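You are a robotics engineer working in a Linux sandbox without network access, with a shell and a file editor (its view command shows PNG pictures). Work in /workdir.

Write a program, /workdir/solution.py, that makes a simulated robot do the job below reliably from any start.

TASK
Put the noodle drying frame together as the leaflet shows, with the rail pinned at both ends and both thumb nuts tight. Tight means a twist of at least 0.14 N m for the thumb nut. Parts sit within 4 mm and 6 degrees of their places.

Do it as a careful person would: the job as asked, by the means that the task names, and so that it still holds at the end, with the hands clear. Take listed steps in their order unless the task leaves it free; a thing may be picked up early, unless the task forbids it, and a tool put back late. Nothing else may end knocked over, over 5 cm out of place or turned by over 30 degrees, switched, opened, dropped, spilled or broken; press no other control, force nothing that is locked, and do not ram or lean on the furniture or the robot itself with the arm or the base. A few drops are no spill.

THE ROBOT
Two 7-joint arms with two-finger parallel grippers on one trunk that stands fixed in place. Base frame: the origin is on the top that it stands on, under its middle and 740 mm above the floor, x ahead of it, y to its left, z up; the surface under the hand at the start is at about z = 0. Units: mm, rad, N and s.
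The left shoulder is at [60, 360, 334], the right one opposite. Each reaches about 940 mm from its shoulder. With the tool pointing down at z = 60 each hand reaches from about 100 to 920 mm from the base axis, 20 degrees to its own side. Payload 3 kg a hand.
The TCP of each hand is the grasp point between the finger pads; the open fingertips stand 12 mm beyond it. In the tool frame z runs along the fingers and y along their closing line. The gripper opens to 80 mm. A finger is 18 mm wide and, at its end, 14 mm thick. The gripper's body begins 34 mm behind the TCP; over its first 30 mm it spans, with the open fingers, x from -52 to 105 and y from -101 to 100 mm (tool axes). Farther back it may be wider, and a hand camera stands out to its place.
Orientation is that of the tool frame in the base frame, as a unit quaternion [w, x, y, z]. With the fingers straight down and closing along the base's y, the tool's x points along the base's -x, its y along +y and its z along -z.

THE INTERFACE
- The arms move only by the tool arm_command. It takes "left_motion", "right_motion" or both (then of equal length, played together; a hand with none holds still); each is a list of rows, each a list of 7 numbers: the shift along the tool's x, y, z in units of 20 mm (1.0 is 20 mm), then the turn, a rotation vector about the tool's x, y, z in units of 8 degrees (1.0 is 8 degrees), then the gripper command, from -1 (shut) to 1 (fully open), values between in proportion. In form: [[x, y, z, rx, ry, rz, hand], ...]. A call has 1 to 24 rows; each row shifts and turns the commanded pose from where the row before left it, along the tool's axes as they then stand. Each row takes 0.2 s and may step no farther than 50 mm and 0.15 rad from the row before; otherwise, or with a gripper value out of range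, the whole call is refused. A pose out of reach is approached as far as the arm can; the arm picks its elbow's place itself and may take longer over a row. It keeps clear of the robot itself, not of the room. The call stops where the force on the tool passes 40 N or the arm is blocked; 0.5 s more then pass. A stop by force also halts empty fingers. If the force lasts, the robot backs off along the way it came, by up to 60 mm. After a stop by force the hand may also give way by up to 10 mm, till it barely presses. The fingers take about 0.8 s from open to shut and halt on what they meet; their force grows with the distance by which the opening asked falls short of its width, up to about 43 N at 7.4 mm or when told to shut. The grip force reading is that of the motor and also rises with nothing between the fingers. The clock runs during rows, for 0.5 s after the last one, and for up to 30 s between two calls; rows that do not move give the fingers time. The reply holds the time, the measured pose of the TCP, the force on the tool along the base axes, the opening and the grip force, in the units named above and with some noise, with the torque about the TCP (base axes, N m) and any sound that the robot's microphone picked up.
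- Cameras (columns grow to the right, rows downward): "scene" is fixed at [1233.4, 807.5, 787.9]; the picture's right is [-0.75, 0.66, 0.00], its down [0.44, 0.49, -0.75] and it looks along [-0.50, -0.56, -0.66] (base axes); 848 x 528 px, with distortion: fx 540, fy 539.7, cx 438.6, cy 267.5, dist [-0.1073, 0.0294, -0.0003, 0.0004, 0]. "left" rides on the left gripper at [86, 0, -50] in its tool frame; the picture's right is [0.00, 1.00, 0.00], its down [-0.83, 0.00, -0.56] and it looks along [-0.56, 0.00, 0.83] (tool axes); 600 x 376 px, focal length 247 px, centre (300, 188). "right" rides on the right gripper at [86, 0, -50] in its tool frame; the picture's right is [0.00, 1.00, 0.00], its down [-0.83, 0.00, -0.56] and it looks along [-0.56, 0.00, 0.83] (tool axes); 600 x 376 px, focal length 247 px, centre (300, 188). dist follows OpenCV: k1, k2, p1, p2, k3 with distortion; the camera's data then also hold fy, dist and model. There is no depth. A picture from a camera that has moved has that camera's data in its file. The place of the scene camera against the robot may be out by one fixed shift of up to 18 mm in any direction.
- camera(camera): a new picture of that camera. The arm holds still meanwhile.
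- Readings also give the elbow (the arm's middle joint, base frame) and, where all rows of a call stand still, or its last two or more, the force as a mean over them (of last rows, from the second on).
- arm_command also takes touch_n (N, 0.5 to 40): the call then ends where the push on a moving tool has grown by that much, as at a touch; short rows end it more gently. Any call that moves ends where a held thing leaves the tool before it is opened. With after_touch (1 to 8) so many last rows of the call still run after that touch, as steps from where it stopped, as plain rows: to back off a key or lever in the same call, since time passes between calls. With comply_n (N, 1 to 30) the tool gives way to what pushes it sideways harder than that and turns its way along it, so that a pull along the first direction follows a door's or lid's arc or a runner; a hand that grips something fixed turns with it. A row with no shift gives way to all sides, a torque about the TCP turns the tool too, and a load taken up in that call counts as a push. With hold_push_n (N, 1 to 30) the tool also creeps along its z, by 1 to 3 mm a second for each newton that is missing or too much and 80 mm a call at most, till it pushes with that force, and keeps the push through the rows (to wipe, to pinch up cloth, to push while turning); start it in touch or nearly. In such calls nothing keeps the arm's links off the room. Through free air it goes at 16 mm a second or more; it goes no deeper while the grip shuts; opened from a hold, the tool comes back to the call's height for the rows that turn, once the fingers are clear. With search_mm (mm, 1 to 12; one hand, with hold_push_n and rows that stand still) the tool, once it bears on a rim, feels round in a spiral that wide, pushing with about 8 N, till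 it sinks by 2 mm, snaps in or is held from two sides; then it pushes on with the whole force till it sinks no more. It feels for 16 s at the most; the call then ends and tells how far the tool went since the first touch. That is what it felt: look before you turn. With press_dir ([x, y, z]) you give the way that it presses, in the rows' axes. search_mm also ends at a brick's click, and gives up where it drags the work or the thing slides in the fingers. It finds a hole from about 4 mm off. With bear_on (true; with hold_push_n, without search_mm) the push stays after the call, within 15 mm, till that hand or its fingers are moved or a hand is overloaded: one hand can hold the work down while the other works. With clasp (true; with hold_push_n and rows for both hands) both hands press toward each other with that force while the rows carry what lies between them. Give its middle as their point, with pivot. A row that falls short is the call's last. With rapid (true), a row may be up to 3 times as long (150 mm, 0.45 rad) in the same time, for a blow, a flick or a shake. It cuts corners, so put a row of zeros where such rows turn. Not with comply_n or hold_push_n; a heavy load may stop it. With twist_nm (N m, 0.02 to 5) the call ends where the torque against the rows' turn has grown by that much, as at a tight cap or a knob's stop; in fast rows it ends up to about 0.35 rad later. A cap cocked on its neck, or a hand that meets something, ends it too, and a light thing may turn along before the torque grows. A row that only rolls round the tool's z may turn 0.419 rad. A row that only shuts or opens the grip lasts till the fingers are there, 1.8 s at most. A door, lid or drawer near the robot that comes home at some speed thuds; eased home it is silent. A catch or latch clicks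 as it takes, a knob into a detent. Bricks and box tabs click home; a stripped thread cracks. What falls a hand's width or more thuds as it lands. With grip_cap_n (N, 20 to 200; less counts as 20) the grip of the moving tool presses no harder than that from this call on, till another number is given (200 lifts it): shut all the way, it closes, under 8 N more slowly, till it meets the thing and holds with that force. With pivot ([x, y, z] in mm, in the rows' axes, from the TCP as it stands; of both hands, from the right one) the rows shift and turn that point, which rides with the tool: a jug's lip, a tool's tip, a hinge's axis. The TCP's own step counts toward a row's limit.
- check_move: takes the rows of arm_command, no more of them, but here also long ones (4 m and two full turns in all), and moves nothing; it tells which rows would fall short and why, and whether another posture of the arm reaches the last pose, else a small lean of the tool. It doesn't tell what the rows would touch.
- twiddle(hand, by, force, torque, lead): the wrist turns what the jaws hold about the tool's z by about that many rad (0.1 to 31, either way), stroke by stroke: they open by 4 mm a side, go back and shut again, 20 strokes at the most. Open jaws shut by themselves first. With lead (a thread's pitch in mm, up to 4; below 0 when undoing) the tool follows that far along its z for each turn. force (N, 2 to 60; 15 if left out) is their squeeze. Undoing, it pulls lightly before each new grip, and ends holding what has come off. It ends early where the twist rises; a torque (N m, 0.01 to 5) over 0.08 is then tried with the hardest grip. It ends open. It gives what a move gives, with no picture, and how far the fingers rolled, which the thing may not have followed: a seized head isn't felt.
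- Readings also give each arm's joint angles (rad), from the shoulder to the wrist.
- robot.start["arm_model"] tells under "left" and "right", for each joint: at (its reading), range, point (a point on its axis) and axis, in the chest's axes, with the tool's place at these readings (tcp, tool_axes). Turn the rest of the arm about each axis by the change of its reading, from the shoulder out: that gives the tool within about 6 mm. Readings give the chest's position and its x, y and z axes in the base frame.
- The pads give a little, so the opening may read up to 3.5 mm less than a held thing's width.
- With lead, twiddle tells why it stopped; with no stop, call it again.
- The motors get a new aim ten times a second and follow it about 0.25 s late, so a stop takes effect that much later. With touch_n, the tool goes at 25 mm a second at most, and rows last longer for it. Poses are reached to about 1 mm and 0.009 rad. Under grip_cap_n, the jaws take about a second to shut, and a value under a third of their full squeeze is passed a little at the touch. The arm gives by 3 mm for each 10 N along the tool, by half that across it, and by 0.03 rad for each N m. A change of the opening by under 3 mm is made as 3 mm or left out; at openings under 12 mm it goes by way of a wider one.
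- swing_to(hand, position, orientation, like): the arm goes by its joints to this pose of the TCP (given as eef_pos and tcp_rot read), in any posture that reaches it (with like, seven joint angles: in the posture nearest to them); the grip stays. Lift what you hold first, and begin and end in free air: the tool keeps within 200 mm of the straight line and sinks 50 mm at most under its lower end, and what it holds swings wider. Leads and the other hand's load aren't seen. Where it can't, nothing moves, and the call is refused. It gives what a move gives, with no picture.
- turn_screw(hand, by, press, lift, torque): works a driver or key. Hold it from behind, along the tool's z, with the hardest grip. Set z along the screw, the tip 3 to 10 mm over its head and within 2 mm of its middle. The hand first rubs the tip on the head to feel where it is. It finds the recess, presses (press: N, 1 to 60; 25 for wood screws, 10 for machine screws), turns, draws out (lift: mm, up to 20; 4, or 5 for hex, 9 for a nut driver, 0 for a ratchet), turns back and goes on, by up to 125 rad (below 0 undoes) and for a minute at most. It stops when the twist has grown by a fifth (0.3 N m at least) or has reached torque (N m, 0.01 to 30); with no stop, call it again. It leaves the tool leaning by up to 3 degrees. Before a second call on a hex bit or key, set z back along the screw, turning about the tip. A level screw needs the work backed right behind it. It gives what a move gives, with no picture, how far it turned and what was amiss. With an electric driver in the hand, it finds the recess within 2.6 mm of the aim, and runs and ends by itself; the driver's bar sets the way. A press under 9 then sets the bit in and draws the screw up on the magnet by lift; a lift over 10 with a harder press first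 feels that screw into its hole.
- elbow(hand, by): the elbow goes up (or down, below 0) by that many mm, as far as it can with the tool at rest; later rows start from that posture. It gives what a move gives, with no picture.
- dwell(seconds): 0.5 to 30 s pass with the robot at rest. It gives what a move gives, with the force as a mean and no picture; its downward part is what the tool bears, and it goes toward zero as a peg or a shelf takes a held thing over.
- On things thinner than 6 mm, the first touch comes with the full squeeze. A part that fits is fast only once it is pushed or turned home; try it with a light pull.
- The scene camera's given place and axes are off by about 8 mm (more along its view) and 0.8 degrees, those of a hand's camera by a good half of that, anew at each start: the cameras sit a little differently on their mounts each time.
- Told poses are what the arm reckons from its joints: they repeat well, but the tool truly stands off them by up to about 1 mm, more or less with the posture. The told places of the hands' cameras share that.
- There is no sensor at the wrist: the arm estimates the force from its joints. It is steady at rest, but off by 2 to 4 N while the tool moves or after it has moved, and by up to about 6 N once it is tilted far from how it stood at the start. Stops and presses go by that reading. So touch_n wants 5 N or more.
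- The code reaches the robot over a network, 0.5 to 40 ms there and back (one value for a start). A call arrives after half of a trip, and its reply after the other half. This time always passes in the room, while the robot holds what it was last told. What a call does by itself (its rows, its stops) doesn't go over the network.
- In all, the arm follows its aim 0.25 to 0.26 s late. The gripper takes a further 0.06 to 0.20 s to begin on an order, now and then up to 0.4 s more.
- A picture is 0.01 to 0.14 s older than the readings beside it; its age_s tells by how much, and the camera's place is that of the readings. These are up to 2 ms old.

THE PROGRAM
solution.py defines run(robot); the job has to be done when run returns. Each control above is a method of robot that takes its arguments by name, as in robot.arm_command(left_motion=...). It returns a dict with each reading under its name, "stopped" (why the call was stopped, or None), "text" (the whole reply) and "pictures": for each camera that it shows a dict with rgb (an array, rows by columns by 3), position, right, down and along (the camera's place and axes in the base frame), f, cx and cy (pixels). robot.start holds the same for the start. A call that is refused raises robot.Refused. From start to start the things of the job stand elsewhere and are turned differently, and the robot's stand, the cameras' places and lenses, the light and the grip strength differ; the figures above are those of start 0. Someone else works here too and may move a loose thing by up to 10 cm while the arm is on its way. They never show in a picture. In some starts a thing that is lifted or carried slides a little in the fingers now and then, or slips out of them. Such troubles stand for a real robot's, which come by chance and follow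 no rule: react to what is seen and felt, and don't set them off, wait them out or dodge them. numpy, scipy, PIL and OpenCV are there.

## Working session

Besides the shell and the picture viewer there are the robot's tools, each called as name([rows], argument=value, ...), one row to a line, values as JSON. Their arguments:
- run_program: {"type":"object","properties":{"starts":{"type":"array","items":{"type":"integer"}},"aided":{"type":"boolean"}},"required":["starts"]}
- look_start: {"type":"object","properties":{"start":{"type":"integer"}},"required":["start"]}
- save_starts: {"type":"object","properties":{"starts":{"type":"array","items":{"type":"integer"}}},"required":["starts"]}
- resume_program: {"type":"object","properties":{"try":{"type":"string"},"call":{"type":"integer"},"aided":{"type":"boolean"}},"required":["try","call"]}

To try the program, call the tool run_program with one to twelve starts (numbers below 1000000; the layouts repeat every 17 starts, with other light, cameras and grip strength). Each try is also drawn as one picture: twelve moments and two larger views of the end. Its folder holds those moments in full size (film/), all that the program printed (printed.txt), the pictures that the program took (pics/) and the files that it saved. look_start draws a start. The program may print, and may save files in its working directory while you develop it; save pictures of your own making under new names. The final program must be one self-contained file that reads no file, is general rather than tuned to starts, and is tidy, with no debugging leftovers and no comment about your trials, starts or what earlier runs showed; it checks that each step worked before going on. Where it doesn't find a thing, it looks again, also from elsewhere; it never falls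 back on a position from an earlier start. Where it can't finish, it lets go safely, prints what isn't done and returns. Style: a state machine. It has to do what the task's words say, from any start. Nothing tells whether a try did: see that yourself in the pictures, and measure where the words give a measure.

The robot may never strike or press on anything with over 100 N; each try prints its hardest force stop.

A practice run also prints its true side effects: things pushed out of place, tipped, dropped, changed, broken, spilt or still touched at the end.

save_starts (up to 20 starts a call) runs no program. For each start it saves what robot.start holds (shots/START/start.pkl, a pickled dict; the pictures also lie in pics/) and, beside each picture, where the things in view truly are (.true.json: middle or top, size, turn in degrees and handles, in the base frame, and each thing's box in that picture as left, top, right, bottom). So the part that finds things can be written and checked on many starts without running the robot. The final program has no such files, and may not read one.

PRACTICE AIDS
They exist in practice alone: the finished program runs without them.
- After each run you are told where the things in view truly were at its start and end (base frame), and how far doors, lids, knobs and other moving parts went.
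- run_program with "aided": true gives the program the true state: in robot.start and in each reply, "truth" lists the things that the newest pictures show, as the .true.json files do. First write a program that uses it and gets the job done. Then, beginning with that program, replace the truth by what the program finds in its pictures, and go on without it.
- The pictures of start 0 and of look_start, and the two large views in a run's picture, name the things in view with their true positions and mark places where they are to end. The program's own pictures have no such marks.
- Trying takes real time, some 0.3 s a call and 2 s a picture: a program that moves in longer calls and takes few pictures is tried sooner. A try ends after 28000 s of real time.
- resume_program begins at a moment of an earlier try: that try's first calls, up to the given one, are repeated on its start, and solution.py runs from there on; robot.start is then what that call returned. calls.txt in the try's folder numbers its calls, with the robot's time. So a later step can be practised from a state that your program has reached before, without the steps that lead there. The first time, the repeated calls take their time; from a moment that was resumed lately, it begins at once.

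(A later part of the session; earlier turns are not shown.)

```bash
cd /workdir && cat src/c_fitting.py src/d_finding.py
```

```text
# ----------------------------------------------------------------------------
# Fitting the models to pictures
# ----------------------------------------------------------------------------

def camera_pose(picture):
    axes = np.array([picture["right"], picture["down"], picture["along"]], float).T
    u, _, v = np.linalg.svd(axes)
    return pose(u @ v, picture["position"])


def sample(image, pixels):
    """Interpolated values of an image at pixel positions of any shape."""
    flat = np.asarray(pixels, np.float32).reshape(-1, 2)
    padded = np.pad(flat, ((0, -len(flat) % 256 or 256), (0, 0))).reshape(-1, 256, 2)
    values = cv2.remap(image, padded, None, cv2.INTER_LINEAR, borderMode=cv2.BORDER_CONSTANT)
    return values.reshape(-1, *image.shape[2:])[:len(flat)].reshape(*np.shape(pixels)[:-1], *image.shape[2:])


class View:
    """A picture with its camera, the hands' poses at that time and the robot's bulk."""

    def __init__(self, picture, mount, tools, bulk):
        self.rgb = np.asarray(picture["rgb"])[..., :3]
        self.mount, self.tools, self.bulk = mount, tools, bulk
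        self.focal = np.array([picture["f"], picture.get("fy", picture["f"])], float)
        self.centre = np.array([picture["cx"], picture["cy"]], float) - 0.5
        self.distortion = np.array(picture.get("dist", np.zeros(5)), float)
        self.size = np.array(self.rgb.shape[1::-1])
        self.smooth = cv2.GaussianBlur(self.rgb.astype(np.float32), (0, 0), 0.6)
        self.table_colour = None
        self.cache = {}

    @property
    def camera(self):
        return self.mount.world(self.tools)

    def project(self, points, camera=None):
        """Pixels of points; those outside the field of view land far off the picture."""
        local = carry(inverse(self.camera if camera is None else camera), points)
        n = local[..., :2] / np.maximum(local[..., 2:], 1e-3)
        r2 = (n * n).sum(-1, keepdims=True)
        if self.distortion.any():
            k1, k2, p1, p2, k3 = self.distortion
            a, b, r2 = n[..., :1], n[..., 1:], np.minimum(r2, 1.6)
            n = n * (1 + r2 * (k1 + r2 * (k2 + r2 * k3))) + np.concatenate(
                [2 * p1 * a * b + p2 * (r2 + 2 * a * a), p1 * (r2 + 2 * b * b) + 2 * p2 * a * b], -1)
        return np.clip(n * self.focal + self.centre, -9000, 9000)

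    def inside(self, pixels, border=3):
        return ((pixels > border) & (pixels < self.size - 1 - border)).all(-1)

    def edge_field(self, blur):
        """The picture's edges as vectors at twice their angle, spread over blur pixels."""
        level = max(0, round(2 * np.log2(blur)))
        if level not in self.cache:
            gx, gy = (cv2.Sobel(self.smooth, cv2.CV_32F, *order, scale=1 / 8) for order in ((1, 0), (0, 1)))
            field = np.dstack([(gx * gx - gy * gy).sum(2), (2 * gx * gy).sum(2)])
            field /= (np.linalg.norm(field, axis=2) + (self.smooth.mean(2) + 20) / 2.5)[..., None]
            self.cache[level] = cv2.GaussianBlur(field, (0, 0), 2 ** (level / 2)) * 2 ** (level / 2)
        return self.cache[level]

    def visible_edges(self, part, others):
        """The part's edge points that this view should show, with their places in it."""
        T, camera = part.world(self.tools), self.camera
        eye = carry(inverse(T), camera[:3, 3])
        points, tangents, outward, convex, rim = part.shape.outline(eye)
        pixels = self.project(carry(T, points), camera)
        keep = self.inside(pixels)
        keep[keep] = ~part.shape.solid.grown(-0.1).hide(points[keep] + 0.25 * outward[keep], eye)
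        screens = Boxes.joined([self.bulk] + [o.shape.solid.grown(0.7).moved(o.world(self.tools))
                                              for o in others if o is not part])
        keep[keep] = ~screens.hide(carry(T, points[keep]), camera[:3, 3])
        points, tangents, outward, pixels = points[keep], tangents[keep], outward[keep], pixels[keep]
        along = self.project(carry(T, points + tangents), camera) - pixels
        normals = unit(along)[:, ::-1] * (1, -1)
        away = self.project(carry(T, points + outward), camera) - pixels
        normals *= np.where((normals * away).sum(1) < 0, -1, 1)[:, None]
        weights = np.clip(np.linalg.norm(along, axis=1) * Shape.STEP / 5, 0.05, 1)
        return SimpleNamespace(points=points, pixels=pixels, normals=normals, weights=weights,
                               convex=convex[keep], rim=rim[keep])

    def match(self, part, others, reach):
        """For each clear model edge point, the picture's edge within reach (pixels)."""
        e = self.visible_edges(part, others)
        keep = e.convex.copy()
        if len(e.points) > 1:
            i, j = cKDTree(e.pixels).query_pairs(6, output_type="ndarray").T
            across = np.abs(((e.pixels[i] - e.pixels[j]) * e.normals[i]).sum(1))
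            twins = (across > 0.5) & (across < 2.6) & (np.abs((e.normals[i] * e.normals[j]).sum(1)) > 0.985)
            keep[i[twins]] = keep[j[twins]] = False
        points, pixels, normals = e.points[keep], e.pixels[keep], e.normals[keep]
        offsets = np.arange(-reach - 1.5, reach + 1.51, 0.5)
        line = pixels[:, None] + offsets[None, :, None] * normals[:, None]
        sideways = (normals[:, ::-1] * (1, -1))[:, None]
        profile = sum(sample(self.smooth, line + k * sideways) for k in (-1.5, -0.5, 0.5, 1.5)) / 4
        slope = np.linalg.norm(profile[:, 2:] - profile[:, :-2], axis=2)
        slope /= np.sqrt((profile[:, 1:-1].mean(2) + 20) / 120)
        middle, offsets = slope[:, 1:-1], offsets[2:-2]
        peaks = (middle >= slope[:, :-2]) & (middle > slope[:, 2:]) & (middle > 4)
        merit = peaks * np.sqrt(np.minimum(middle, 40)) * np.exp(-0.5 * (offsets / reach) ** 2)
        rows, best = np.arange(len(points)), merit.argmax(1)
        low, top, high = (slope[rows, best + k] for k in range(3))
        found = offsets[best] + 0.25 * (high - low) / np.maximum(2 * top - low - high, 1e-3)
        hit = merit[rows, best] > 0
        return SimpleNamespace(view=self, part=part, points=points, normals=normals, hit=hit,
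                               targets=pixels + np.where(hit, found, 0)[:, None] * normals,
                               errors=np.where(hit, found, np.inf), weights=e.weights[keep],
                               trust=hit * e.weights[keep] * np.minimum(top / 12, 1))


def pivot_of(node):
    """The point that a node turns about when it is corrected, in its parent's axes."""
    if not isinstance(node, Part) or isinstance(node.parent, Part):
        return node.local[:3, 3].copy()
    return np.zeros(3) if isinstance(node.parent, str) else carry(node.local, node.shape.middle())


def search(views, part, others, spans):
    """Tries the part all over the spans (three lengths, three angles, either way)
    and leaves it where its edges lie best on those of the views."""
    radius = np.linalg.norm(part.shape.edges[:, :3] - carry(inverse(part.local), pivot_of(part)), axis=1).max()
    scale = np.r_[1, 1, 1, np.full(3, np.radians(radius))]
    spans = np.array(spans) * scale
    step = 2.0
    while np.prod(2 * np.floor(spans / step + 0.3) + 1) > 2500:
        step *= 1.2
    while True:
        grid = np.array(list(itertools.product(*[np.arange(-n, n + 1) for n in np.floor(spans / step + 0.3)])))
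        grid = grid * step / scale
        turns, pivot = Rotation.from_rotvec(grid[:, 3:], degrees=True).as_matrix(), pivot_of(part)
        score = -1e-6 * (grid ** 2).sum(1)
        for view in views:
            e = view.visible_edges(part, others)
            pick = np.flatnonzero(e.convex)
            every = len(pick) // 130 + 1
            pick = pick[::every]
            if len(pick) < 4:
                continue
            T = part.world(view.tools)
            points = (carry(part.local, e.points[pick]) - pivot) @ turns.transpose(0, 2, 1) + pivot + grid[:, None, :3]
            pixels = view.project(points, part.local @ inverse(T) @ view.camera)
            distance = length(carry(T, e.points.mean(0)) - view.camera[:3, 3])
            field = sample(view.edge_field(0.55 * step * view.focal[0] / distance), pixels)
            nx, ny = e.normals[pick].T
            score += (field * np.c_[nx * nx - ny * ny, 2 * nx * ny]).sum(2) @ e.weights[pick] * every
        best = score.argmax()
        part.local = about(pivot, pose(turns[best], grid[best, :3])) @ part.local
        if step <= 2.0:
            return
        spans, step = np.minimum(spans, 1.2 * step), max(step / 2.4, 2.0)


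def twist_rows(node, pivot, tools, points, gradients):
    """How residuals change with a node's shift and turn in its parent's axes."""
    parent = node.world(tools) @ inverse(node.local)
    g = gradients @ parent[:3, :3]
    return np.hstack([g, np.cross(carry(inverse(parent), points) - pivot, g)])


def fit(views, parts, free, others=(), reaches=(4, 2.5, 1.5), given=None):
    """Moves the free nodes till the parts' edges lie on those in the views.

    free gives for each node how far it may be off: three lengths and three angles,
    in its parent's axes. Edges are matched anew within each of the reaches (pixels),
    unless matches are given. Returns for each part the share and the amount of its
    edges that were met, and whether it is plainly not there."""
    nodes = list(free)
    slot = {node: slice(6 * k, 6 * k + 6) for k, node in enumerate(nodes)}
    first = {node: node.local if node.anchor is None else node.anchor for node in nodes}
    pivot = {node: pivot_of(node) for node in nodes}
    stiffness = np.concatenate([np.r_[s[:3], np.radians(s[3:])] for s in free.values()]) ** -2.0
    screens = list(parts) + [o for o in others if o not in parts]
    for reach in reaches:
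        matches = given or [view.match(part, screens, reach) for view in views for part in parts]
        for scale in (reach / 2, reach / 3, reach / 4):
            H, b = np.diag(stiffness), np.zeros(len(stiffness))
            for node in nodes:
                moved = node.local @ inverse(first[node])
                b[slot[node]] = np.r_[carry(moved, pivot[node]) - pivot[node], spin_of(moved)]
            b *= stiffness
            for m in matches:
                if not m.hit.any():
                    continue
                view, camera = m.view, m.view.camera
                points = carry(m.part.world(view.tools), m.points)
                local = carry(inverse(camera), points)
                errors = ((view.project(points, camera) - m.targets) * m.normals).sum(1)
                g = m.normals * view.focal / local[:, 2:]
                g = np.c_[g, -(g * local[:, :2]).sum(1) / local[:, 2]] @ camera[:3, :3].T
                J = np.zeros((len(points), len(b)))
                for sign, owner in ((1, m.part), (-1, view.mount)):
                    for node in owner.chain(view.tools):
                        if node in slot:
                            J[:, slot[node]] += sign * twist_rows(node, pivot[node], view.tools, points, g)
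                w = m.trust / (1 + (errors / scale) ** 2) / 0.8 ** 2
                H += J.T @ (J * w[:, None])
                b += J.T @ (w * errors)
            step = -np.linalg.solve(H, b)
            for node in nodes:
                s = step[slot[node]]
                node.local = about(pivot[node], pose(spin(s[3:]), s[:3])) @ node.local
    result = SimpleNamespace(share={}, amount={}, absent={}, matches=matches)
    for part in parts:
        own = [m for m in matches if m.part is part]
        expected = sum(m.weights.sum() for m in own)
        result.amount[part] = sum(m.weights[np.abs(m.errors) < 1.0].sum() for m in own)
        result.share[part] = result.amount[part] / max(expected, 1e-6)
        result.absent[part] = expected > 12 and result.share[part] < 0.5
    return result
# ----------------------------------------------------------------------------
# Finding things in pictures
# ----------------------------------------------------------------------------

# Ranges of redness, blueness and brightness (see colour_logs), each less the table's
COLOURS = {
    "table": ((-0.2, 0.17), (-0.15, 0.13), (-1.3, 1.0)),
    "brown": ((0.45, 1.0), (-0.27, 0.2), (-1.9, 0.3)),
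    "pale": ((0.25, 0.7), (-0.29, 0.04), (-0.9, 1.0)),
    "red": ((0.72, 3.0), (0.24, 2.0), (-2.7, 0.2)),
    "brass": ((0.08, 0.8), (-2.0, -0.23), (-1.6, 1.2)),
    "blue": ((-0.4, 0.3), (0.15, 1.0), (-2.2, 0.0)),
}
WOOD = {"brown", "pale"}

# How each kind of thing can rest, the usual ways first
RESTS = {
    "plank": [pose()],
    "upright": [shift(0, 0, 8) @ turn(Y, 90) @ shift(0, 0, -85), shift(0, 0, 23) @ turn(X, 90) @ shift(0, 0, -85)],
    "rail": [shift(0, 0, 10), shift(0, 0, 10) @ turn(X, 90)],
    "arm": [pose(), shift(0, 0, 14) @ turn(Y, 90) @ shift(0, 0, -11), shift(0, 0, ARM_TOP) @ turn(Y, 180)],
    "pin": [shift(0, 0, SHANK + 1), shift(0, 0, 9) @ turn(Y, 90), shift(0, 0, 20) @ turn(Y, 180)],
    "nut": [pose(), shift(0, 0, 12.4) @ turn(Y, 90) @ shift(0, 0, -8)],
    "rod": [shift(0, 0, 16), shift(0, 0, ROD_RADIUS)],
    "block": [pose()],
}
FLAT = (8, 8, 0.06, 0.03, 0.03, 4)     # leeway of a thing that lies on the table
ROUGH = (10, 10, 10, 0.8, 0.8, 4)     # the same, as an uncorrected camera sees it
CONVINCING = 0.63                     # least merit of a thing that counts as seen


def colour_logs(view):
    red, green, blue = np.log(view.smooth + 4).transpose(2, 0, 1)
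    return np.dstack([red - green, blue + red / 2 - 1.5 * green, green])


def table_colour(view):
    """The commonest blue-green colour in a view."""
    logs = colour_logs(view)[::3, ::3].reshape(-1, 3)
    logs = logs[(logs[:, 0] < -0.05) & (logs[:, 1] < -0.05) & (logs[:, 1] > -0.45)]
    return np.median(logs, axis=0) if len(logs) > 2000 else None


def colour_map(view, colour):
    """How well each pixel fits a colour, from 0 to 1."""
    if colour not in view.cache:
        logs = colour_logs(view) - view.table_colour
        low, high = np.array(COLOURS[colour]).T
        depth = np.minimum(logs - low, high - logs) / (0.08, 0.08, 0.3)
        view.cache[colour] = np.clip(depth.min(2) + 0.5, 0, 1).astype(np.float32)
    return view.cache[colour]


def corners(boxes):
    signs = np.array(list(itertools.product(both(1), repeat=3)))
    return np.array([carry(T, signs * (half + radius))
                     for T, half, radius in zip(boxes.poses, boxes.halves, boxes.radii)]).reshape(-1, 8, 3)


def silhouette(view, boxes):
    """The pixels that boxes cover."""
    mask, camera = np.zeros(view.rgb.shape[:2], np.uint8), view.camera
    for box in corners(boxes):
        depth = carry(inverse(camera), box)[:, 2]
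        if depth.max() > 10:
            front, back = box[depth > 10], box[depth <= 10]
            a, b = depth[depth > 10, None], depth[None, depth <= 10]
            cut = front[:, None] + ((a - 10) / (a - b))[..., None] * (back[None] - front[:, None])
            pixels = view.project(np.vstack([front, cut.reshape(-1, 3)]), camera)
            cv2.fillConvexPoly(mask, cv2.convexHull(np.round(pixels).astype(np.int32)), 1)
    return mask


def ground(region, cell, height=0.0):
    """A grid of points over ((x0, x1), (y0, y1)), indexed by y and x."""
    x, y = np.meshgrid(*[np.arange(low, high, cell) for low, high in region])
    return np.dstack([x, y, np.full_like(x, height)])


def guesses(view, shape, rest, region, known, count):
    """Poses within a region at which a patch of the thing's colour has its outline."""
    box = corners(shape.hull.moved(rest))
    if shape.kind == "pin" and abs(rest[2, 2]) > 0.5:
        box = box[1:]
    low, high = box.min((0, 1)), box.max((0, 1))
    size = (high - low)[:2].max()
    cell = 2.0 if size < 100 else 3.0
    reach = int((np.abs([low[:2], high[:2]]).max() * 1.15 + 30) / cell)
    points = ground([(a - reach * cell, b + reach * cell) for a, b in region], cell, (low[2] + high[2]) / 2)
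    pixels = view.project(points)
    alike = [p for p in known if p.kind == "leaflet" or p.shape.colour == shape.colour or WOOD >= {p.shape.colour, shape.colour}]
    hidden = silhouette(view, Boxes.joined([view.bulk] + [p.shape.solid.grown(2).moved(p.world(view.tools)) for p in alike]))
    seen = sample(1 - hidden.astype(np.float32), pixels)
    patch = sample(colour_map(view, shape.colour), pixels) * seen
    sight = view.camera[:3, 3] - points[patch > 0.5].mean(0) if (patch > 0.5).any() else Z
    smear = min(length(sight[:2]) / max(sight[2], 1), 1.5) * (high[2] - low[2]) / 2
    round_about = size < 30 and abs(rest[2, 2]) > 0.5
    best, yaws = None, None
    for yaw in [0] if round_about else np.arange(0, 360 if shape.kind == "pin" else 180, min(1300 / size, 30)):
        inner = np.zeros((2 * reach + 1,) * 2, np.uint8)
        for b in box:
            outline = carry(turn(Z, yaw), b)[:, :2] / cell + reach
            cv2.fillConvexPoly(inner, cv2.convexHull(np.round(outline * 16).astype(np.int32)), 1, shift=4)
        away = cv2.distanceTransform(1 - inner, cv2.DIST_L2, 3) * cell
        halo = (away > smear + 1) & (away < smear + 10)
        template = (inner / inner.sum() - 1.0 * halo / halo.sum()).astype(np.float32)
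        score = cv2.matchTemplate(patch, template, cv2.TM_CCORR)
        score = cv2.GaussianBlur(score, (0, 0), 1.0)
        if best is None:
            best, yaws = score, np.zeros(score.shape)
        else:
            yaws[score > best] = yaw
            best = np.maximum(best, score)
    found = []
    spacing = int(max((high - low)[:2].min() / 2, 12) / cell) * 2 + 1
    peaks = np.argwhere((best >= cv2.dilate(best, np.ones((spacing, spacing), np.uint8))) & (best > 0.25))
    for row, column in sorted(peaks.tolist(), key=lambda p: -best[p[0], p[1]])[:count]:
        x, y, _ = points[row + reach, column + reach]
        found.append((best[row, column], shift(x, y, 0) @ turn(Z, yaws[row, column]) @ rest))
    return found


def leaflet_guess(views, region):
    """The pose at which the leaflet's outline has the table outside it and none inside."""
    edges = SHAPES["leaflet"].edges[::16]
    outward = unit(edges[:, 6:9] + edges[:, 9:12])
    yaws = np.arange(-40, 41, 5)
    for cell in (24, 8, 3):
        spots = ground(region, cell).reshape(-1, 1, 3)
        scores = np.zeros((len(yaws), len(spots)))
        for (k, yaw), view in itertools.product(enumerate(yaws), views):
            out, inner = (view.project(spots + carry(turn(Z, yaw), edges[:, :3] + s * cell * outward)) for s in (1, -1))
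            table = colour_map(view, "table")
            scores[k] += ((sample(table, out) - 1.5 * sample(table, inner)) * view.inside(inner)).sum(1)
        k, spot = np.unravel_index(scores.argmax(), scores.shape)
        region = [(middle - 2 * cell, middle + 2 * cell) for middle in spots[spot, 0, :2]]
        best = shift(spots[spot, 0]) @ turn(Z, yaws[k])
        yaws = yaws[k] + np.arange(-3, 4) * cell / 14
    return best


def find_leaflet(views):
    """The leaflet, if its outline is borne out by one of the views."""
    guess = leaflet_guess(views, ((100, 800), both(600)))
    for view in views:
        seen = Part("leaflet", guess)
        search([view], seen, [], (16, 16, 10, 0, 0, 2))
        result = fit([view], [seen], {seen: ROUGH})
        if result.share[seen] > 0.8 and result.amount[seen] > 35:
            return Part("leaflet", guess)
    return None


def colour_fit(views, part, others):
    """How much of the part's bulk shows its colour, less what spills over its outline
    (0 to 1), and the largest share of the part that one view shows."""
    filled, spilt, shown = [np.zeros(0)], [np.zeros(1)], 0.0
    for view in views:
        T, eye = part.world(view.tools), view.camera[:3, 3]
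        near = [o.shape.solid.grown(1).moved(o.world(view.tools)) for o in others if o is not part]
        points = carry(T, part.shape.inner_points())
        pixels = view.project(points)
        clear = view.inside(pixels)
        clear[clear] = ~Boxes.joined([view.bulk] + near).hide(points[clear], eye)
        if clear.mean() < 0.15:
            continue
        shown, colour = max(shown, clear.mean()), colour_map(view, part.shape.colour)
        filled.append(sample(colour, pixels[clear]))
        e = view.visible_edges(part, others)
        beside = (e.pixels + e.normals * (2 + 2.5 * view.focal[0] / length(T[:3, 3] - eye)))[e.rim]
        taken = silhouette(view, Boxes.joined(near + [part.shape.solid.moved(T)]))
        spilt.append(sample(colour, beside[sample(taken, beside) == 0]))
    filled = np.concatenate(filled)
    return filled.sum() / max(len(filled), 1) * (1 - np.concatenate(spilt).mean()), shown


def merit(views, part, others, leeway):
    """Fits a part to the views and tells how convincing it is there, from 0 to 1."""
    share = fit(views, [part], {part: leeway}, others).share[part]
    return float(np.sqrt(share * colour_fit(views, part, others)[0]))


def find(kind, views, known, region, count=1, rests=None, leeway=FLAT):
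    """Up to count things of a kind that lie within a region, the most convincing first."""
    shape, trials = SHAPES[kind], []
    doubt = {"plank": 45, "pin": 8, "nut": 8, "rod": 10}.get(kind, 16)
    spans = (doubt, doubt, leeway[2], 0, 0, {"pin": 15, "nut": 0, "rod": 2.5}.get(kind, 5))
    for rest in rests or RESTS[kind]:
        seeds = [(score, T, view) for view in views
                 for score, T in guesses(view, shape, rest, region, known, count + 2)]
        tried = []
        for _, T, view in sorted(seeds, key=lambda seed: -seed[0]):
            if len(tried) > 2 * count + 2 or any(length(T[:3, 3] - t[:3, 3]) < 7 for t in tried):
                continue
            tried.append(T)
            for flip in (0, 180) if kind == "upright" else (0,):
                part = Part(kind, about(carry(T, (0, 0, SHOULDER / 2)), turn(Z, flip)) @ T)
                search([view], part, known, spans)
                trials.append((merit(views, part, known, leeway), part))
    found = []
    for score, part in sorted(trials, key=lambda trial: -trial[0]):
        part.score, bulk = score, part.shape.hull.moved(part.local)
        if score > CONVINCING and all(bulk.gaps(o.shape.hull.moved(o.local)).min() > -4 for o in found):
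            found.append(part)
    if 0 < len(found) < count:
        found += find(kind, views, known + found, region, count - len(found), rests, leeway)
    return found[:count]


def around(T, radius):
    return [(middle - radius, middle + radius) for middle in T[:2, 3]]


def calibrate(views, plank, others):
    """Corrects the cameras' mounts so that all views agree about the plank."""
    matches = []
    for view in views:
        seen = Part("plank", plank.local)
        search([view], seen, others, (30, 30, 16, 0, 0, 2))
        result = fit([view], [seen], {seen: ROUGH}, others, (5, 4, 2.5, 1.5))
        if result.share[seen] > 0.7:
            result.matches[0].part = plank
            matches += result.matches
    if matches:
        fit(views, [plank], {plank: FLAT, **camera_leeway(views)}, others, (40, 12, 4, 1.5), matches)
    return {m.view for m in matches}


def camera_leeway(views):
    free = {}
    for view in views:
        if view.mount.parent:
            free[view.mount] = (6, 6, 6, 0.6, 0.6, 0.6)
            free[view.tools[view.mount.parent]] = (0.5, 0.5, 0.5, 0.08, 0.08, 0.08)
        else:
            free[view.mount] = (15, 15, 15, 0.9, 0.9, 0.9)
    return free
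```

```bash
cd /workdir && cat src/e_arm.py src/f_hands.py
```

```text
# ----------------------------------------------------------------------------
# The arms: kinematics, bulk and paths
# ----------------------------------------------------------------------------

DOWN = pose(np.diag([-1.0, 1.0, -1.0]))
OPEN = 80.0


def fingers(opening):
    g = opening / 2
    return Boxes.spanning(*[(both(x), (side * (g + y0), side * (g + y1)), z) for side in both(1)
                            for x, y0, y1, z in ((9, 0, 14, (-6, 12)), (10, 6, 20, (-16, -6)),
                                                 (10.5, 11, 26, (-36, -16)))])


def palm(hand):
    """The hand without its fingers, padded by the room that it is to be given."""
    knob = (-48, 48 if hand == "left" else -48, -130)
    return Boxes.joined([
        Boxes.spanning((both(20), both(102), (-120, -34)), rounded=6),
        Boxes.spanning(((-52, -28), both(16), (-82, -45))),
        Boxes([shift(87, 0, -66) @ turn(Y, -34)], [(14, 14, 14)]),
        Boxes.capsule((20, 0, -92), (80, 0, -72), 7),
        Boxes.spanning((both(44), both(44), (-185, -95)), rounded=28),
        Boxes.capsule((0, 0, -134), knob, 26)]).grown(3)


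class Arm:
    LEVERS = np.array([800, 800, 500, 600, 330, 330, 200.0])

    def __init__(self, start, hand):
        model = start["arm_model"][hand]
        chest = pose(np.array(start["chest axes"], float).T, start["chest position"])
        self.hand = hand
        self.rest = np.array(model["at"], float)
        self.low, self.high = np.array(model["range"], float).T
        self.points = carry(chest, model["point"])
        self.axes = unit(np.array(model["axis"], float) @ chest[:3, :3].T)
        self.crosses = np.array([np.cross(np.eye(3), a) for a in self.axes])
        self.tool = chest @ pose(Rotation.from_matrix(np.array(model["tool_axes"]).T).as_matrix(), model["tcp"])
        self.palm = palm(hand)
        self.links = self.link_capsules()
        self.base = Boxes.capsule(self.points[0], self.points[0] * (1, 1, 0), 100)
        self.random = np.random.default_rng(0)

    def link_capsules(self):
        """(joint, capsules) of the links, as they stand at the model's own readings."""
        shoulder, _, upper, elbow, wrist, _, flange = self.points
        up, forward = unit(upper - shoulder), -self.axes[4] * np.sign(self.axes[4] @ (elbow - wrist))
        tool_z = self.tool[:3, 2]
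        out = unit(flange - wrist - tool_z * ((flange - wrist) @ tool_z))
        mirror = -1 if self.hand == "left" else 1
        side = mirror * np.cross(out, tool_z)
        hinge = mirror * np.cross(unit(elbow - upper), -up)
        head = wrist + 88 * out
        layout = [(1, shoulder, upper - 90 * up, 64),
                  (2, upper - 90 * up, elbow + 45 * hinge, 62), (2, elbow - 60 * hinge, elbow + 60 * hinge, 58),
                  (3, elbow - 45 * hinge, wrist - 290 * forward, 60),
                  (4, wrist - 290 * forward, wrist - 200 * forward + 10 * side, 57),
                  (4, wrist - 190 * forward + 40 * side, wrist - 90 * forward + 85 * side, 44),
                  (4, wrist - 90 * forward + 85 * side, wrist + 85 * side, 46),
                  (4, wrist - 5 * side, wrist + 80 * side, 54),
                  (5, wrist, head - 10 * tool_z, 52), (5, head + 10 * tool_z, head - 38 * tool_z, 48)]
        return [(joint, Boxes.capsule(a, b, radius + 8)) for joint, a, b, radius in layout]

    def motions(self, q):
        """How each link has moved from the model's posture: (..., 7, 4, 4)."""
        angle = (np.asarray(q, float) - self.rest)[..., None, None]
        R = np.eye(3) + np.sin(angle) * self.crosses + (1 - np.cos(angle)) * (self.crosses @ self.crosses)
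        G = np.zeros(R.shape[:-2] + (4, 4))
        G[..., :3, :3], G[..., 3, 3] = R, 1
        G[..., :3, 3] = self.points - (R @ self.points[..., None])[..., 0]
        for j in range(1, 7):
            G[..., j, :, :] = G[..., j - 1, :, :] @ G[..., j, :, :]
        return G

    def forward(self, q):
        return self.motions(q)[..., 6, :, :] @ self.tool

    def jacobian(self, q):
        """The tool's poses and Jacobians, with lengths in units of 300 mm."""
        G = self.motions(q)
        T = G[:, 6] @ self.tool
        axes = (G[..., :3, :3] @ self.axes[..., None])[..., 0]
        points = (G[..., :3, :3] @ self.points[..., None])[..., 0] + G[..., :3, 3]
        J = np.concatenate([np.cross(axes, T[:, None, :3, 3] - points) / 300, axes], axis=2)
        return T, J.transpose(0, 2, 1)

    def solve(self, targets, q, rounds):
        """Joint angles for the target poses, found from q, and which of them were reached."""
        q, busy = q.copy(), np.arange(len(q))
        for _ in range(rounds):
            T, J = self.jacobian(q[busy])
            turned = Rotation.from_matrix(targets[busy, :3, :3] @ T[:, :3, :3].transpose(0, 2, 1))
            error = np.hstack([(targets[busy, :3, 3] - T[:, :3, 3]) / 300, turned.as_rotvec()])
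            size = np.linalg.norm(error, axis=1)
            far = size > 1e-3
            busy, J, error, size = busy[far], J[far], error[far], size[far, None, None]
            if not len(busy):
                break
            damped = J @ J.transpose(0, 2, 1) + np.eye(6) * (1e-4 + 0.05 * np.minimum(size, 1))
            step = (J.transpose(0, 2, 1) @ np.linalg.solve(damped, error[..., None]))[..., 0]
            step /= np.maximum(np.abs(step).max(1, keepdims=True) / 0.5, 1)
            q[busy] = np.clip(q[busy] + step, self.low + 0.05, self.high - 0.05)
        reached = np.ones(len(q), bool)
        reached[busy] = False
        return q, reached

    def seeds(self, targets, count):
        way = targets[:, :2, 3] - self.points[0, :2]
        bearing = np.arctan2(way[:, 1], way[:, 0]) * self.axes[0, 2]
        q = np.tile([0, 0.5, 0, 1.8, 0, 0.8, 0], (len(targets), count, 1))
        swivel = self.random.uniform(-1, 1, count)
        q[..., 0], q[..., 2] = bearing[:, None] - 0.8 * swivel, swivel
        q[..., 4] = self.random.permutation(np.linspace(-2.2, 2.2, count))
        q[..., 6] = self.random.permutation(np.linspace(self.low[6] + 0.6, self.high[6] - 0.6, count))
        return q

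    def link_bulk(self, q):
        G = self.motions(q)
        return Boxes.joined([boxes.moved(G[..., joint, :, :]) for joint, boxes in self.links])

    def hand_bulk(self, opening, load=Boxes()):
        return Boxes.joined([self.palm, fingers(opening), load])

    def bulk(self, q, hand_bulk):
        return Boxes.joined([self.link_bulk(q), hand_bulk.moved(self.forward(q))])

    def strain(self, q):
        """How awkward postures are: near a joint's limit, stretched out or near singular."""
        room = np.minimum(q - self.low, self.high - q)
        J = self.jacobian(q)[1]
        agility = np.sqrt(np.maximum(np.linalg.eigvalsh(J @ J.transpose(0, 2, 1))[:, 0], 0))
        cost = (12 * (np.maximum(0.55 - room, 0) ** 2).sum(1) + 4 * np.maximum(1.1 - q[:, 3], 0) ** 2
                + 0.25 * q[:, 2] ** 2 + 0.05 * q[:, 4] ** 2 + 40 * np.maximum(0.25 - agility, 0) ** 2)
        return np.where((room.min(1) < 0.15) | (q[:, 3] < 0.68) | (agility < 0.05), np.inf, cost)

    def postures(self, routes, obstacles, near=None, tries=14):
        """For routes (n, waypoints, 4, 4) of the tool: the cost of the best way to
        follow each (inf if there is none) and its joint angles at the waypoints."""
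        count, steps = routes.shape[:2]
        seeds = self.seeds(routes[:, 0], tries)
        if near is not None:
            seeds[:, 0] = near
        owner = np.repeat(np.arange(count), tries)
        q, cost = np.zeros((len(owner), steps, 7)), np.zeros(len(owner))
        alive, last = np.arange(len(owner)), seeds.reshape(-1, 7)
        for k in range(steps):
            if not len(alive):
                break
            found, reached = self.solve(routes[owner[alive], k], last, 15 if k else 35)
            if k:
                reached &= np.abs(found - last).max(1) < 0.9
            alive, last = alive[reached], found[reached]
            if len(alive):
                cost[alive] = np.maximum(cost[alive], self.strain(last))
                fine = np.isfinite(cost[alive])
                alive, last = alive[fine], last[fine]
                q[alive, k] = last
        total = np.full(len(owner), np.inf)
        if len(alive):
            gap = self.link_bulk(q[alive]).gaps(obstacles, 35).min((1, 2))
            total[alive] = np.where(gap > 0, cost[alive] + (1 - gap / 35) ** 2 * 1.5, np.inf)
            if near is not None:
                total[alive] += 0.04 * ((q[alive, 0] - near) ** 2).sum(1)
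        best = total.reshape(count, tries).argmin(1) + np.arange(count) * tries
        return total[best], q[best]

    def path(self, start, goal, hand_bulk, obstacles, margin=16.0):
        """Joint waypoints from start to goal that keep clear of the obstacles, or None."""
        levers = self.LEVERS + np.linalg.norm(hand_bulk.poses[:, :3, 3], axis=1).max() * (np.arange(7) > 3) * 0.5

        def gaps(q):
            bulk = self.bulk(q, hand_bulk)
            gap = bulk.gaps(obstacles, margin)
            own = len(self.links)
            gap[:, own:] = np.minimum(gap[:, own:], hand_bulk.moved(self.forward(q)).gaps(self.base, margin))
            return gap

        ends = gaps(np.array([start, goal]))

        def free(a, b):
            q = np.linspace(a, b, int(length((b - a) * levers) / 14) + 2)
            need = np.minimum(margin, np.minimum(*[
                gap + 0.08 * np.maximum(np.linalg.norm((q - end) * levers, axis=1, keepdims=True) - 10, 0)
                for gap, end in zip(ends, (start, goal))])) - 0.5
            return all((gaps(q[k::4]) >= need[k::4]).all() for k in range(min(4, len(q))))

        def raised(q, by):
            found, reached = self.solve((shift(0, 0, by) @ self.forward(q))[None], q[None], 25)
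            return found[0] if reached[0] else q + (0, -by / 700, 0, 0, 0, 0, 0)

        def shortened(points):
            result, k = [points[0]], 0
            while k < len(points) - 1:
                k = next(j for j in range(len(points) - 1, k, -1) if j == k + 1 or free(points[k], points[j]))
                result.append(points[k])
            return result

        if free(start, goal):
            return [start, goal]
        heights = self.forward(np.array([start, goal]))[:, 2, 3]
        for level in (heights.max(), *(h for h in (120, 200, 280, 360, 440) if h > heights.max() + 20)):
            a, b = (raised(q, level - h) for q, h in zip((start, goal), heights))
            middle = (a + b) / 2
            middle = raised(middle, max(0, level - self.forward(middle)[2, 3]))
            points = [start, a, middle, b, goal]
            if all(free(*leg) for leg in zip(points, points[1:])):
                return shortened(points)
        trees = [[start]], [[goal]]
        for k in range(400):
            aim = np.clip(start + (goal - start) * self.random.random() + self.random.normal(0, 0.6, 7),
                          self.low + 0.2, self.high - 0.2)
            grown, other = trees[k % 2], trees[1 - k % 2]
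            branch = min(grown, key=lambda b: length((b[-1] - aim) * levers))
            step = aim - branch[-1]
            aim = branch[-1] + step * min(1, self.random.uniform(60, 400) / length(step * levers))
            if free(branch[-1], aim):
                grown.append(branch + [aim])
                meeting = min(other, key=lambda b: length((b[-1] - aim) * levers))
                if free(aim, meeting[-1]):
                    points = grown[-1] + meeting[::-1]
                    return shortened(points[::-1] if k % 2 else points)
        return None
# ----------------------------------------------------------------------------
# The hands: readings and moves
# ----------------------------------------------------------------------------

class Trouble(Exception):
    """A step did not work out."""


def tool_turn(yaw, tilt):
    """The tool pointing down, tilted about its closing line and turned about the
    vertical. With a tilt above 0 the camera swings down and looks flatter."""
    return turn(Z, yaw) @ turn(Y, -tilt) @ DOWN


def between(waypoints, step, degrees):
    """Poses that lead through the waypoints by steps no larger than these."""
    poses = [waypoints[0]]
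    for a, b in zip(waypoints, waypoints[1:]):
        distance, angle = apart(a, b)
        count = max(1, int(np.ceil(max(distance / step, angle / degrees))))
        poses += [blend(a, b, (k + 1) / count) for k in range(count)]
    return poses


class Hand:
    def __init__(self, robot, name, report):
        self.robot, self.name, self.report = robot, name, report
        self.arm = Arm(robot.start, name)
        self.read(robot.start)
        self.aim = self.pose                # the commanded pose
        self.opening = self.gap             # the commanded opening
        self.told_mount = inverse(self.pose) @ camera_pose(robot.start["pictures"][name])
        self.mount = Node(self.told_mount, name)
        self.side = 1 if name == "left" else -1
        self.load, self.held_width, self.parked = None, 0.0, False

    def read(self, reply):
        def reading(key):
            return np.array(reply[f"{self.name}_{key}"], float)

        self.pose = pose(Rotation.from_quat(np.roll(reading("tcp_rot"), -1)).as_matrix(), reading("eef_pos"))
        self.joints, self.force, self.moment = reading("joint angles"), reading("ft_force"), reading("moment")
        self.gap = float(np.clip(reading("finger_gap"), 0, OPEN))

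    def call(self, control, **arguments):
        reply = getattr(self.robot, control)(**arguments)
        self.report(reply)
        distance, angle = apart(self.aim, self.pose)
        if reply["stopped"] or distance > 6 or angle > 3:
            self.aim = self.pose
        if self.load and self.gap < self.held_width - 5:
            raise Trouble(f"the {self.load.kind} has slipped out of the fingers")
        return reply

    def load_bulk(self):
        return self.load.shape.hull.moved(self.load.local) if self.load else Boxes()

    def hand_bulk(self):
        return self.arm.hand_bulk(self.gap, self.load_bulk())

    def bulk(self):
        return self.arm.bulk(self.joints, self.hand_bulk())

    def glide(self, *targets, step=30.0, rest=0, **options):
        """Straight moves of the tool through the targets; tells why they stopped, if they did."""
        poses = between([self.aim, *targets], step, min(step / 5 + 1, 7.5))
        poses += poses[-1:] * rest
        for first in range(0, len(poses) - 1, 24):
            chunk = poses[first:first + 25]
            moves = [inverse(a) @ b for a, b in zip(chunk, chunk[1:])]
            rows = [np.r_[m[:3, 3] / 20, np.degrees(spin_of(m)) / 8, self.opening / 40 - 1].tolist() for m in moves]
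            self.aim = chunk[-1]
            stopped = self.call("arm_command", **{f"{self.name}_motion": rows}, **options)["stopped"]
            if stopped:
                return stopped
        return None

    def set_fingers(self, opening):
        self.opening = float(np.clip(opening, 0, OPEN))
        self.glide(self.aim, rest=1)

    def swing(self, joints, target=None):
        """One move by the joints, cut into legs where the tool would stray or sink or it is refused."""
        track = self.arm.forward(np.linspace(self.joints, joints, 17))[:, :3, 3]
        stray = np.linalg.norm(track - np.linspace(track[0], track[-1], 17), axis=1).max()
        if stray < 150 and track[:, 2].min() > track[[0, -1], 2].min() - 35:
            before, self.aim = self.aim, self.arm.forward(joints) if target is None else target
            orientation = np.roll(Rotation.from_matrix(self.aim[:3, :3]).as_quat(), 1)
            try:
                stopped = self.call("swing_to", hand=self.name, position=self.aim[:3, 3].tolist(),
                                    orientation=orientation.tolist(), like=np.asarray(joints).tolist())["stopped"]
            except self.robot.Refused as refusal:
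                self.aim = before
                if np.abs(joints - self.joints).max() < 0.3:
                    raise Trouble(f"the {self.name} arm would not swing: {refusal}") from None
            else:
                if stopped or np.abs(joints - self.joints).max() > 0.5:
                    raise Trouble(f"the {self.name} arm did not get there: {stopped or 'it took another posture'}")
                return
        self.swing((self.joints + joints) / 2)
        self.swing(joints, target)
```

```bash
cd /workdir && cat src/g_cell.py
```

```text
# ----------------------------------------------------------------------------
# The workplace: what stands where, looking at it and moving among it
# ----------------------------------------------------------------------------

KIT = {"block": 1, "upright": 2, "rail": 1, "arm": 2, "rod": 6, "pin": 2, "nut": 2}
REACH = ((150, 980), (-800, 900))    # the part of the table that is searched
TABLE = Boxes.spanning(((-900, 1600), both(1600), (-200, 0)))
BEHIND = Boxes.spanning(((-900, 120), both(190), (0, 1100)), ((-900, -60), both(1600), (0, 220)))


def slab(height):
    """Stands for all things on the table up to a height, till they are found."""
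    return Boxes.spanning(((170, 1600), both(1600), (0, height)))


def far_edge(view):
    """How far ahead the table ends."""
    points = ground(REACH, 8)
    return np.percentile(points[sample(colour_map(view, "table"), view.project(points)) > 0.5, 0], 99)


def slanted(azimuth, slant):
    """A direction that is slanted from straight down toward an azimuth."""
    return carry(tool_turn(azimuth, slant), Z)


class Workplace:
    def __init__(self, robot):
        self.robot = robot
        self.hands = {name: Hand(robot, name, self.read) for name in HANDS}
        self.scene_mount = Node(camera_pose(robot.start["pictures"]["scene"]))
        self.table_colours = {}
        self.parts, self.plank = [], None
        self.last_seen = None               # where a thing was that has gone missing
        self.unseen = slab(270)
        self.bare_table = np.zeros(ground(REACH, 4).shape[:2], bool)

    def read(self, reply):
        for hand in self.hands.values():
            hand.read(reply)

    def other(self, hand):
        return next(h for h in self.hands.values() if h is not hand)

    def tools(self):
        return {name: Node(hand.pose) for name, hand in self.hands.items()}

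    def loose(self, kind=None):
        return [p for p in self.parts if p.parent is None and p.kind in KIT and kind in (None, p.kind)]

    def built(self):
        return [p for p in self.parts if isinstance(p.parent, Part)]

    def missing(self, kind):
        return KIT[kind] - sum(p.kind == kind for p in self.parts)

    # -- moving about

    def obstacles(self, ignoring=()):
        """Everything that stands still: the table, the back of the robot and what is not held."""
        standing = [p for p in self.parts if p not in ignoring and not isinstance(p.parent, str)]
        return Boxes.joined([TABLE, BEHIND, self.unseen] + [p.shape.hull.moved(p.world()) for p in standing])

    def obstacles_for(self, hand):
        other = self.other(hand)
        return Boxes.joined([self.obstacles(), other.bulk().grown(8), other.arm.base])

    def travel(self, hand, joints, target):
        """Takes an arm through free air to a posture."""
        hand.parked = False
        for _ in range(4):
            path = hand.arm.path(hand.joints, joints, hand.hand_bulk(), self.obstacles_for(hand))
            if path is None:
                break
            for waypoint in path[1:-1]:
                hand.swing(waypoint)
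                if np.abs(hand.joints - waypoint).max() > 0.1:
                    break
            else:
                return hand.swing(joints, target)
        raise Trouble(f"no clear way for the {hand.name} arm")

    def go_to_best(self, hand, targets, costs, margin=20):
        """Takes the tool to the cheapest of the poses that it can hold with this much room."""
        targets, obstacles = np.array(targets), self.obstacles_for(hand)
        room = hand.hand_bulk().moved(targets).gaps(obstacles, margin + 15).min(1)
        costs = np.where(room >= margin, np.array(costs) + (margin + 15 - room) / 30, np.inf)
        order = [k for k in np.argsort(costs) if np.isfinite(costs[k])]
        for first in range(0, len(order), 48):
            batch = order[first:first + 48]
            strain, joints = hand.arm.postures(targets[batch, None], obstacles, hand.joints, 8)
            best = np.argmin(strain + costs[batch])
            if np.isfinite(strain[best]):
                return self.travel(hand, joints[best, 0], targets[batch[best]])
        raise Trouble(f"no room for the {hand.name} hand")

    def park(self, hand):
        if not hand.parked:
            targets = [shift(330, hand.side * 720, 380) @ tool_turn(yaw, 0) for yaw in range(0, 360, 45)]
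            self.go_to_best(hand, targets, np.zeros(len(targets)))
            hand.parked = True

    # -- looking

    def picture(self, camera):
        picture = self.robot.camera(camera=camera)["pictures"][camera]
        mount, bulk = self.scene_mount, []
        for name, hand in self.hands.items():
            if name == camera:
                hand.pose, mount = camera_pose(picture) @ inverse(hand.told_mount), hand.mount
            else:
                bulk += [hand.arm.link_bulk(hand.joints).grown(-6), hand.arm.palm.moved(hand.pose), hand.arm.base]
            bulk.append(fingers(hand.gap).grown(1.5).moved(hand.pose))
        view = View(picture, mount, self.tools(), Boxes.joined(bulk))
        colour = table_colour(view)
        if colour is not None:
            self.table_colours[camera] = colour
        view.table_colour = self.table_colours.get(camera, next(iter(self.table_colours.values()), np.zeros(3)))
        return view

    def view_of(self, hand, point, directions, distance, cost=lambda tool: 0.0):
        """A picture of a point from a hand's camera, along one of the directions."""
        targets = [shift(point) @ aligned(-Z, direction) @ turn(Z, roll) @ DOWN @ shift(0, 0, -distance)
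                   @ inverse(hand.mount.local) for direction in directions for roll in range(0, 360, 30)]
        self.go_to_best(hand, targets, [cost(tool) for tool in targets])
        return self.picture(hand.name)

    def view_from_above(self, hand, point, distance):
        directions = [-Z] + [slanted(azimuth, slant) for slant in (20, 40) for azimuth in range(0, 360, 45)]
        return self.view_of(hand, point, directions, distance,
                            lambda tool: angle_between((tool @ hand.mount.local)[:3, 2], -Z) / 10)

    def overview(self, attempt):
        """Pictures of the whole table from high up, from other places at each attempt."""
        for hand in self.hands.values():
            hand.glide(shift(0, 0, max(0, 380 - hand.pose[2, 3])) @ hand.pose, step=45)
        for hand in self.hands.values():
            self.park(hand)
        views = [self.picture("scene")]
        middle = (far_edge(views[0]) - 295) * X + carry(turn(Z, 140 * attempt), 70 * X) * (attempt > 0)
        for hand in self.hands.values():
            self.park(self.other(hand))
            views += [self.view_from_above(hand, middle + hand.side * y * Y, 430) for y in (170, 500)]
        return views

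    def views_round(self, point):
        """Three close pictures of a point from each hand, with the hand turned differently."""
        views, directions = [], [slanted(azimuth, 28) for azimuth in range(0, 360, 45)]
        for hand in reversed(self.hands.values()):
            self.park(self.other(hand))
            turns = [hand.pose]
            for _ in range(3):
                views.append(self.view_of(hand, point, directions, 270,
                                          lambda tool: sum(max(0, 80 - apart(tool, t)[1]) for t in turns) / 15))
                turns.append(hand.pose)
        return views

    def survey(self, attempt):
        """Looks the table over, corrects the cameras and finds the things."""
        self.parts, self.unseen = [], slab(270)
        self.scene_mount.local = camera_pose(self.robot.start["pictures"]["scene"])
        for hand in self.hands.values():
            hand.mount.local = hand.told_mount
        wide = self.overview(attempt)
        leaflet = find_leaflet(wide)
        planks = [p for view in wide[1:] for p in find("plank", [view], [], REACH, leeway=ROUGH)]
        if not (leaflet and planks):
            raise Trouble("the plank and the leaflet are not both in view")
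        plank = Part("plank", levelled(max(planks, key=lambda p: p.score).local))
        self.parts, self.unseen = [leaflet], slab(60)
        views = wide + self.views_round(plank.local[:3, 3])
        agreeing = calibrate(views, plank, [leaflet])
        if any(sum(v.mount is hand.mount for v in agreeing) < 3 for hand in self.hands.values()):
            raise Trouble("the cameras do not agree about the plank")
        fit(views, [leaflet], {leaflet: FLAT}, [plank], (10, 6, 3, 1.5))
        self.parts, self.plank = [leaflet, plank], plank
        for kind in KIT:
            self.parts += find(kind, wide, self.parts, REACH, KIT[kind], RESTS[kind][:2 if kind == "pin" else 1])
        things = self.parts[1:]
        result = fit(views, things, {**dict.fromkeys(things, FLAT), **camera_leeway(views)}, self.parts)
        print('SURVEY',len(agreeing),{p.kind:round(float(x),2) for p,x in result.share.items()},len(things),file=LOG)
        if result.share[plank] < 0.85:
            raise Trouble("the plank has not stayed where it was")
        for view in wide:
            self.bare_table |= sample(colour_map(view, "table"), view.project(ground(REACH, 4))) > 0.5
        self.unseen = Boxes()

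    def check_loose(self, views, near=None):
        """Follows up the loose things that the views show and forgets those that are gone."""
        gone = []
        for part in self.loose():
            before = part.local
            if near is not None and length(before[:2, 3] - near[:2]) > 330 or colour_fit(views, part, self.parts)[1] < 0.45:
                continue
            there = merit(views, part, self.parts, (2, 2, 0.3, 0.1, 0.1, 1.5)) > 0.5
            part.local = before
            if not there:
                search(views, part, self.parts, (7, 7, 0, 0, 0, 3))
                if merit(views, part, self.parts, FLAT) < CONVINCING:
                    gone.append(part)
                print('LOOSE',part.kind,six(before),six(part.local),part in gone,file=LOG)
        for part in gone:
            self.forget(part)
        return gone

    def forget(self, part):
        self.last_seen = part.world(self.tools())[:3, 3]
        self.parts.remove(part)

    def find_missing(self, views, region=REACH):
        for kind in KIT:
            if self.missing(kind):
                self.parts += find(kind, views, self.parts, region, self.missing(kind))
        return not any(self.missing(kind) for kind in KIT if kind != "block")

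    def seek(self):
        """Looks for the missing things, from over where one was last seen and then from elsewhere."""
        spots = [(750, 170), (600, -170), (600, 500), (600, -500), (350, 500), (350, -500), (750, -100)]
        if self.last_seen is not None:
            x, y, _ = self.last_seen
            spots = [(x, y), (x - 130, y - 130), (x - 130, y + 130)] + spots
        self.unseen = slab(60)
        for x, y in spots:
            hand = self.hands["left" if y > 0 else "right"]
            try:
                self.park(self.other(hand))
                views = [self.view_from_above(hand, (min(x, 800), y, 0), 350), self.picture("scene")]
            except Trouble:
                continue
            self.check_loose(views)
            if self.find_missing(views):
                break
        self.unseen, self.last_seen = Boxes(), None
```

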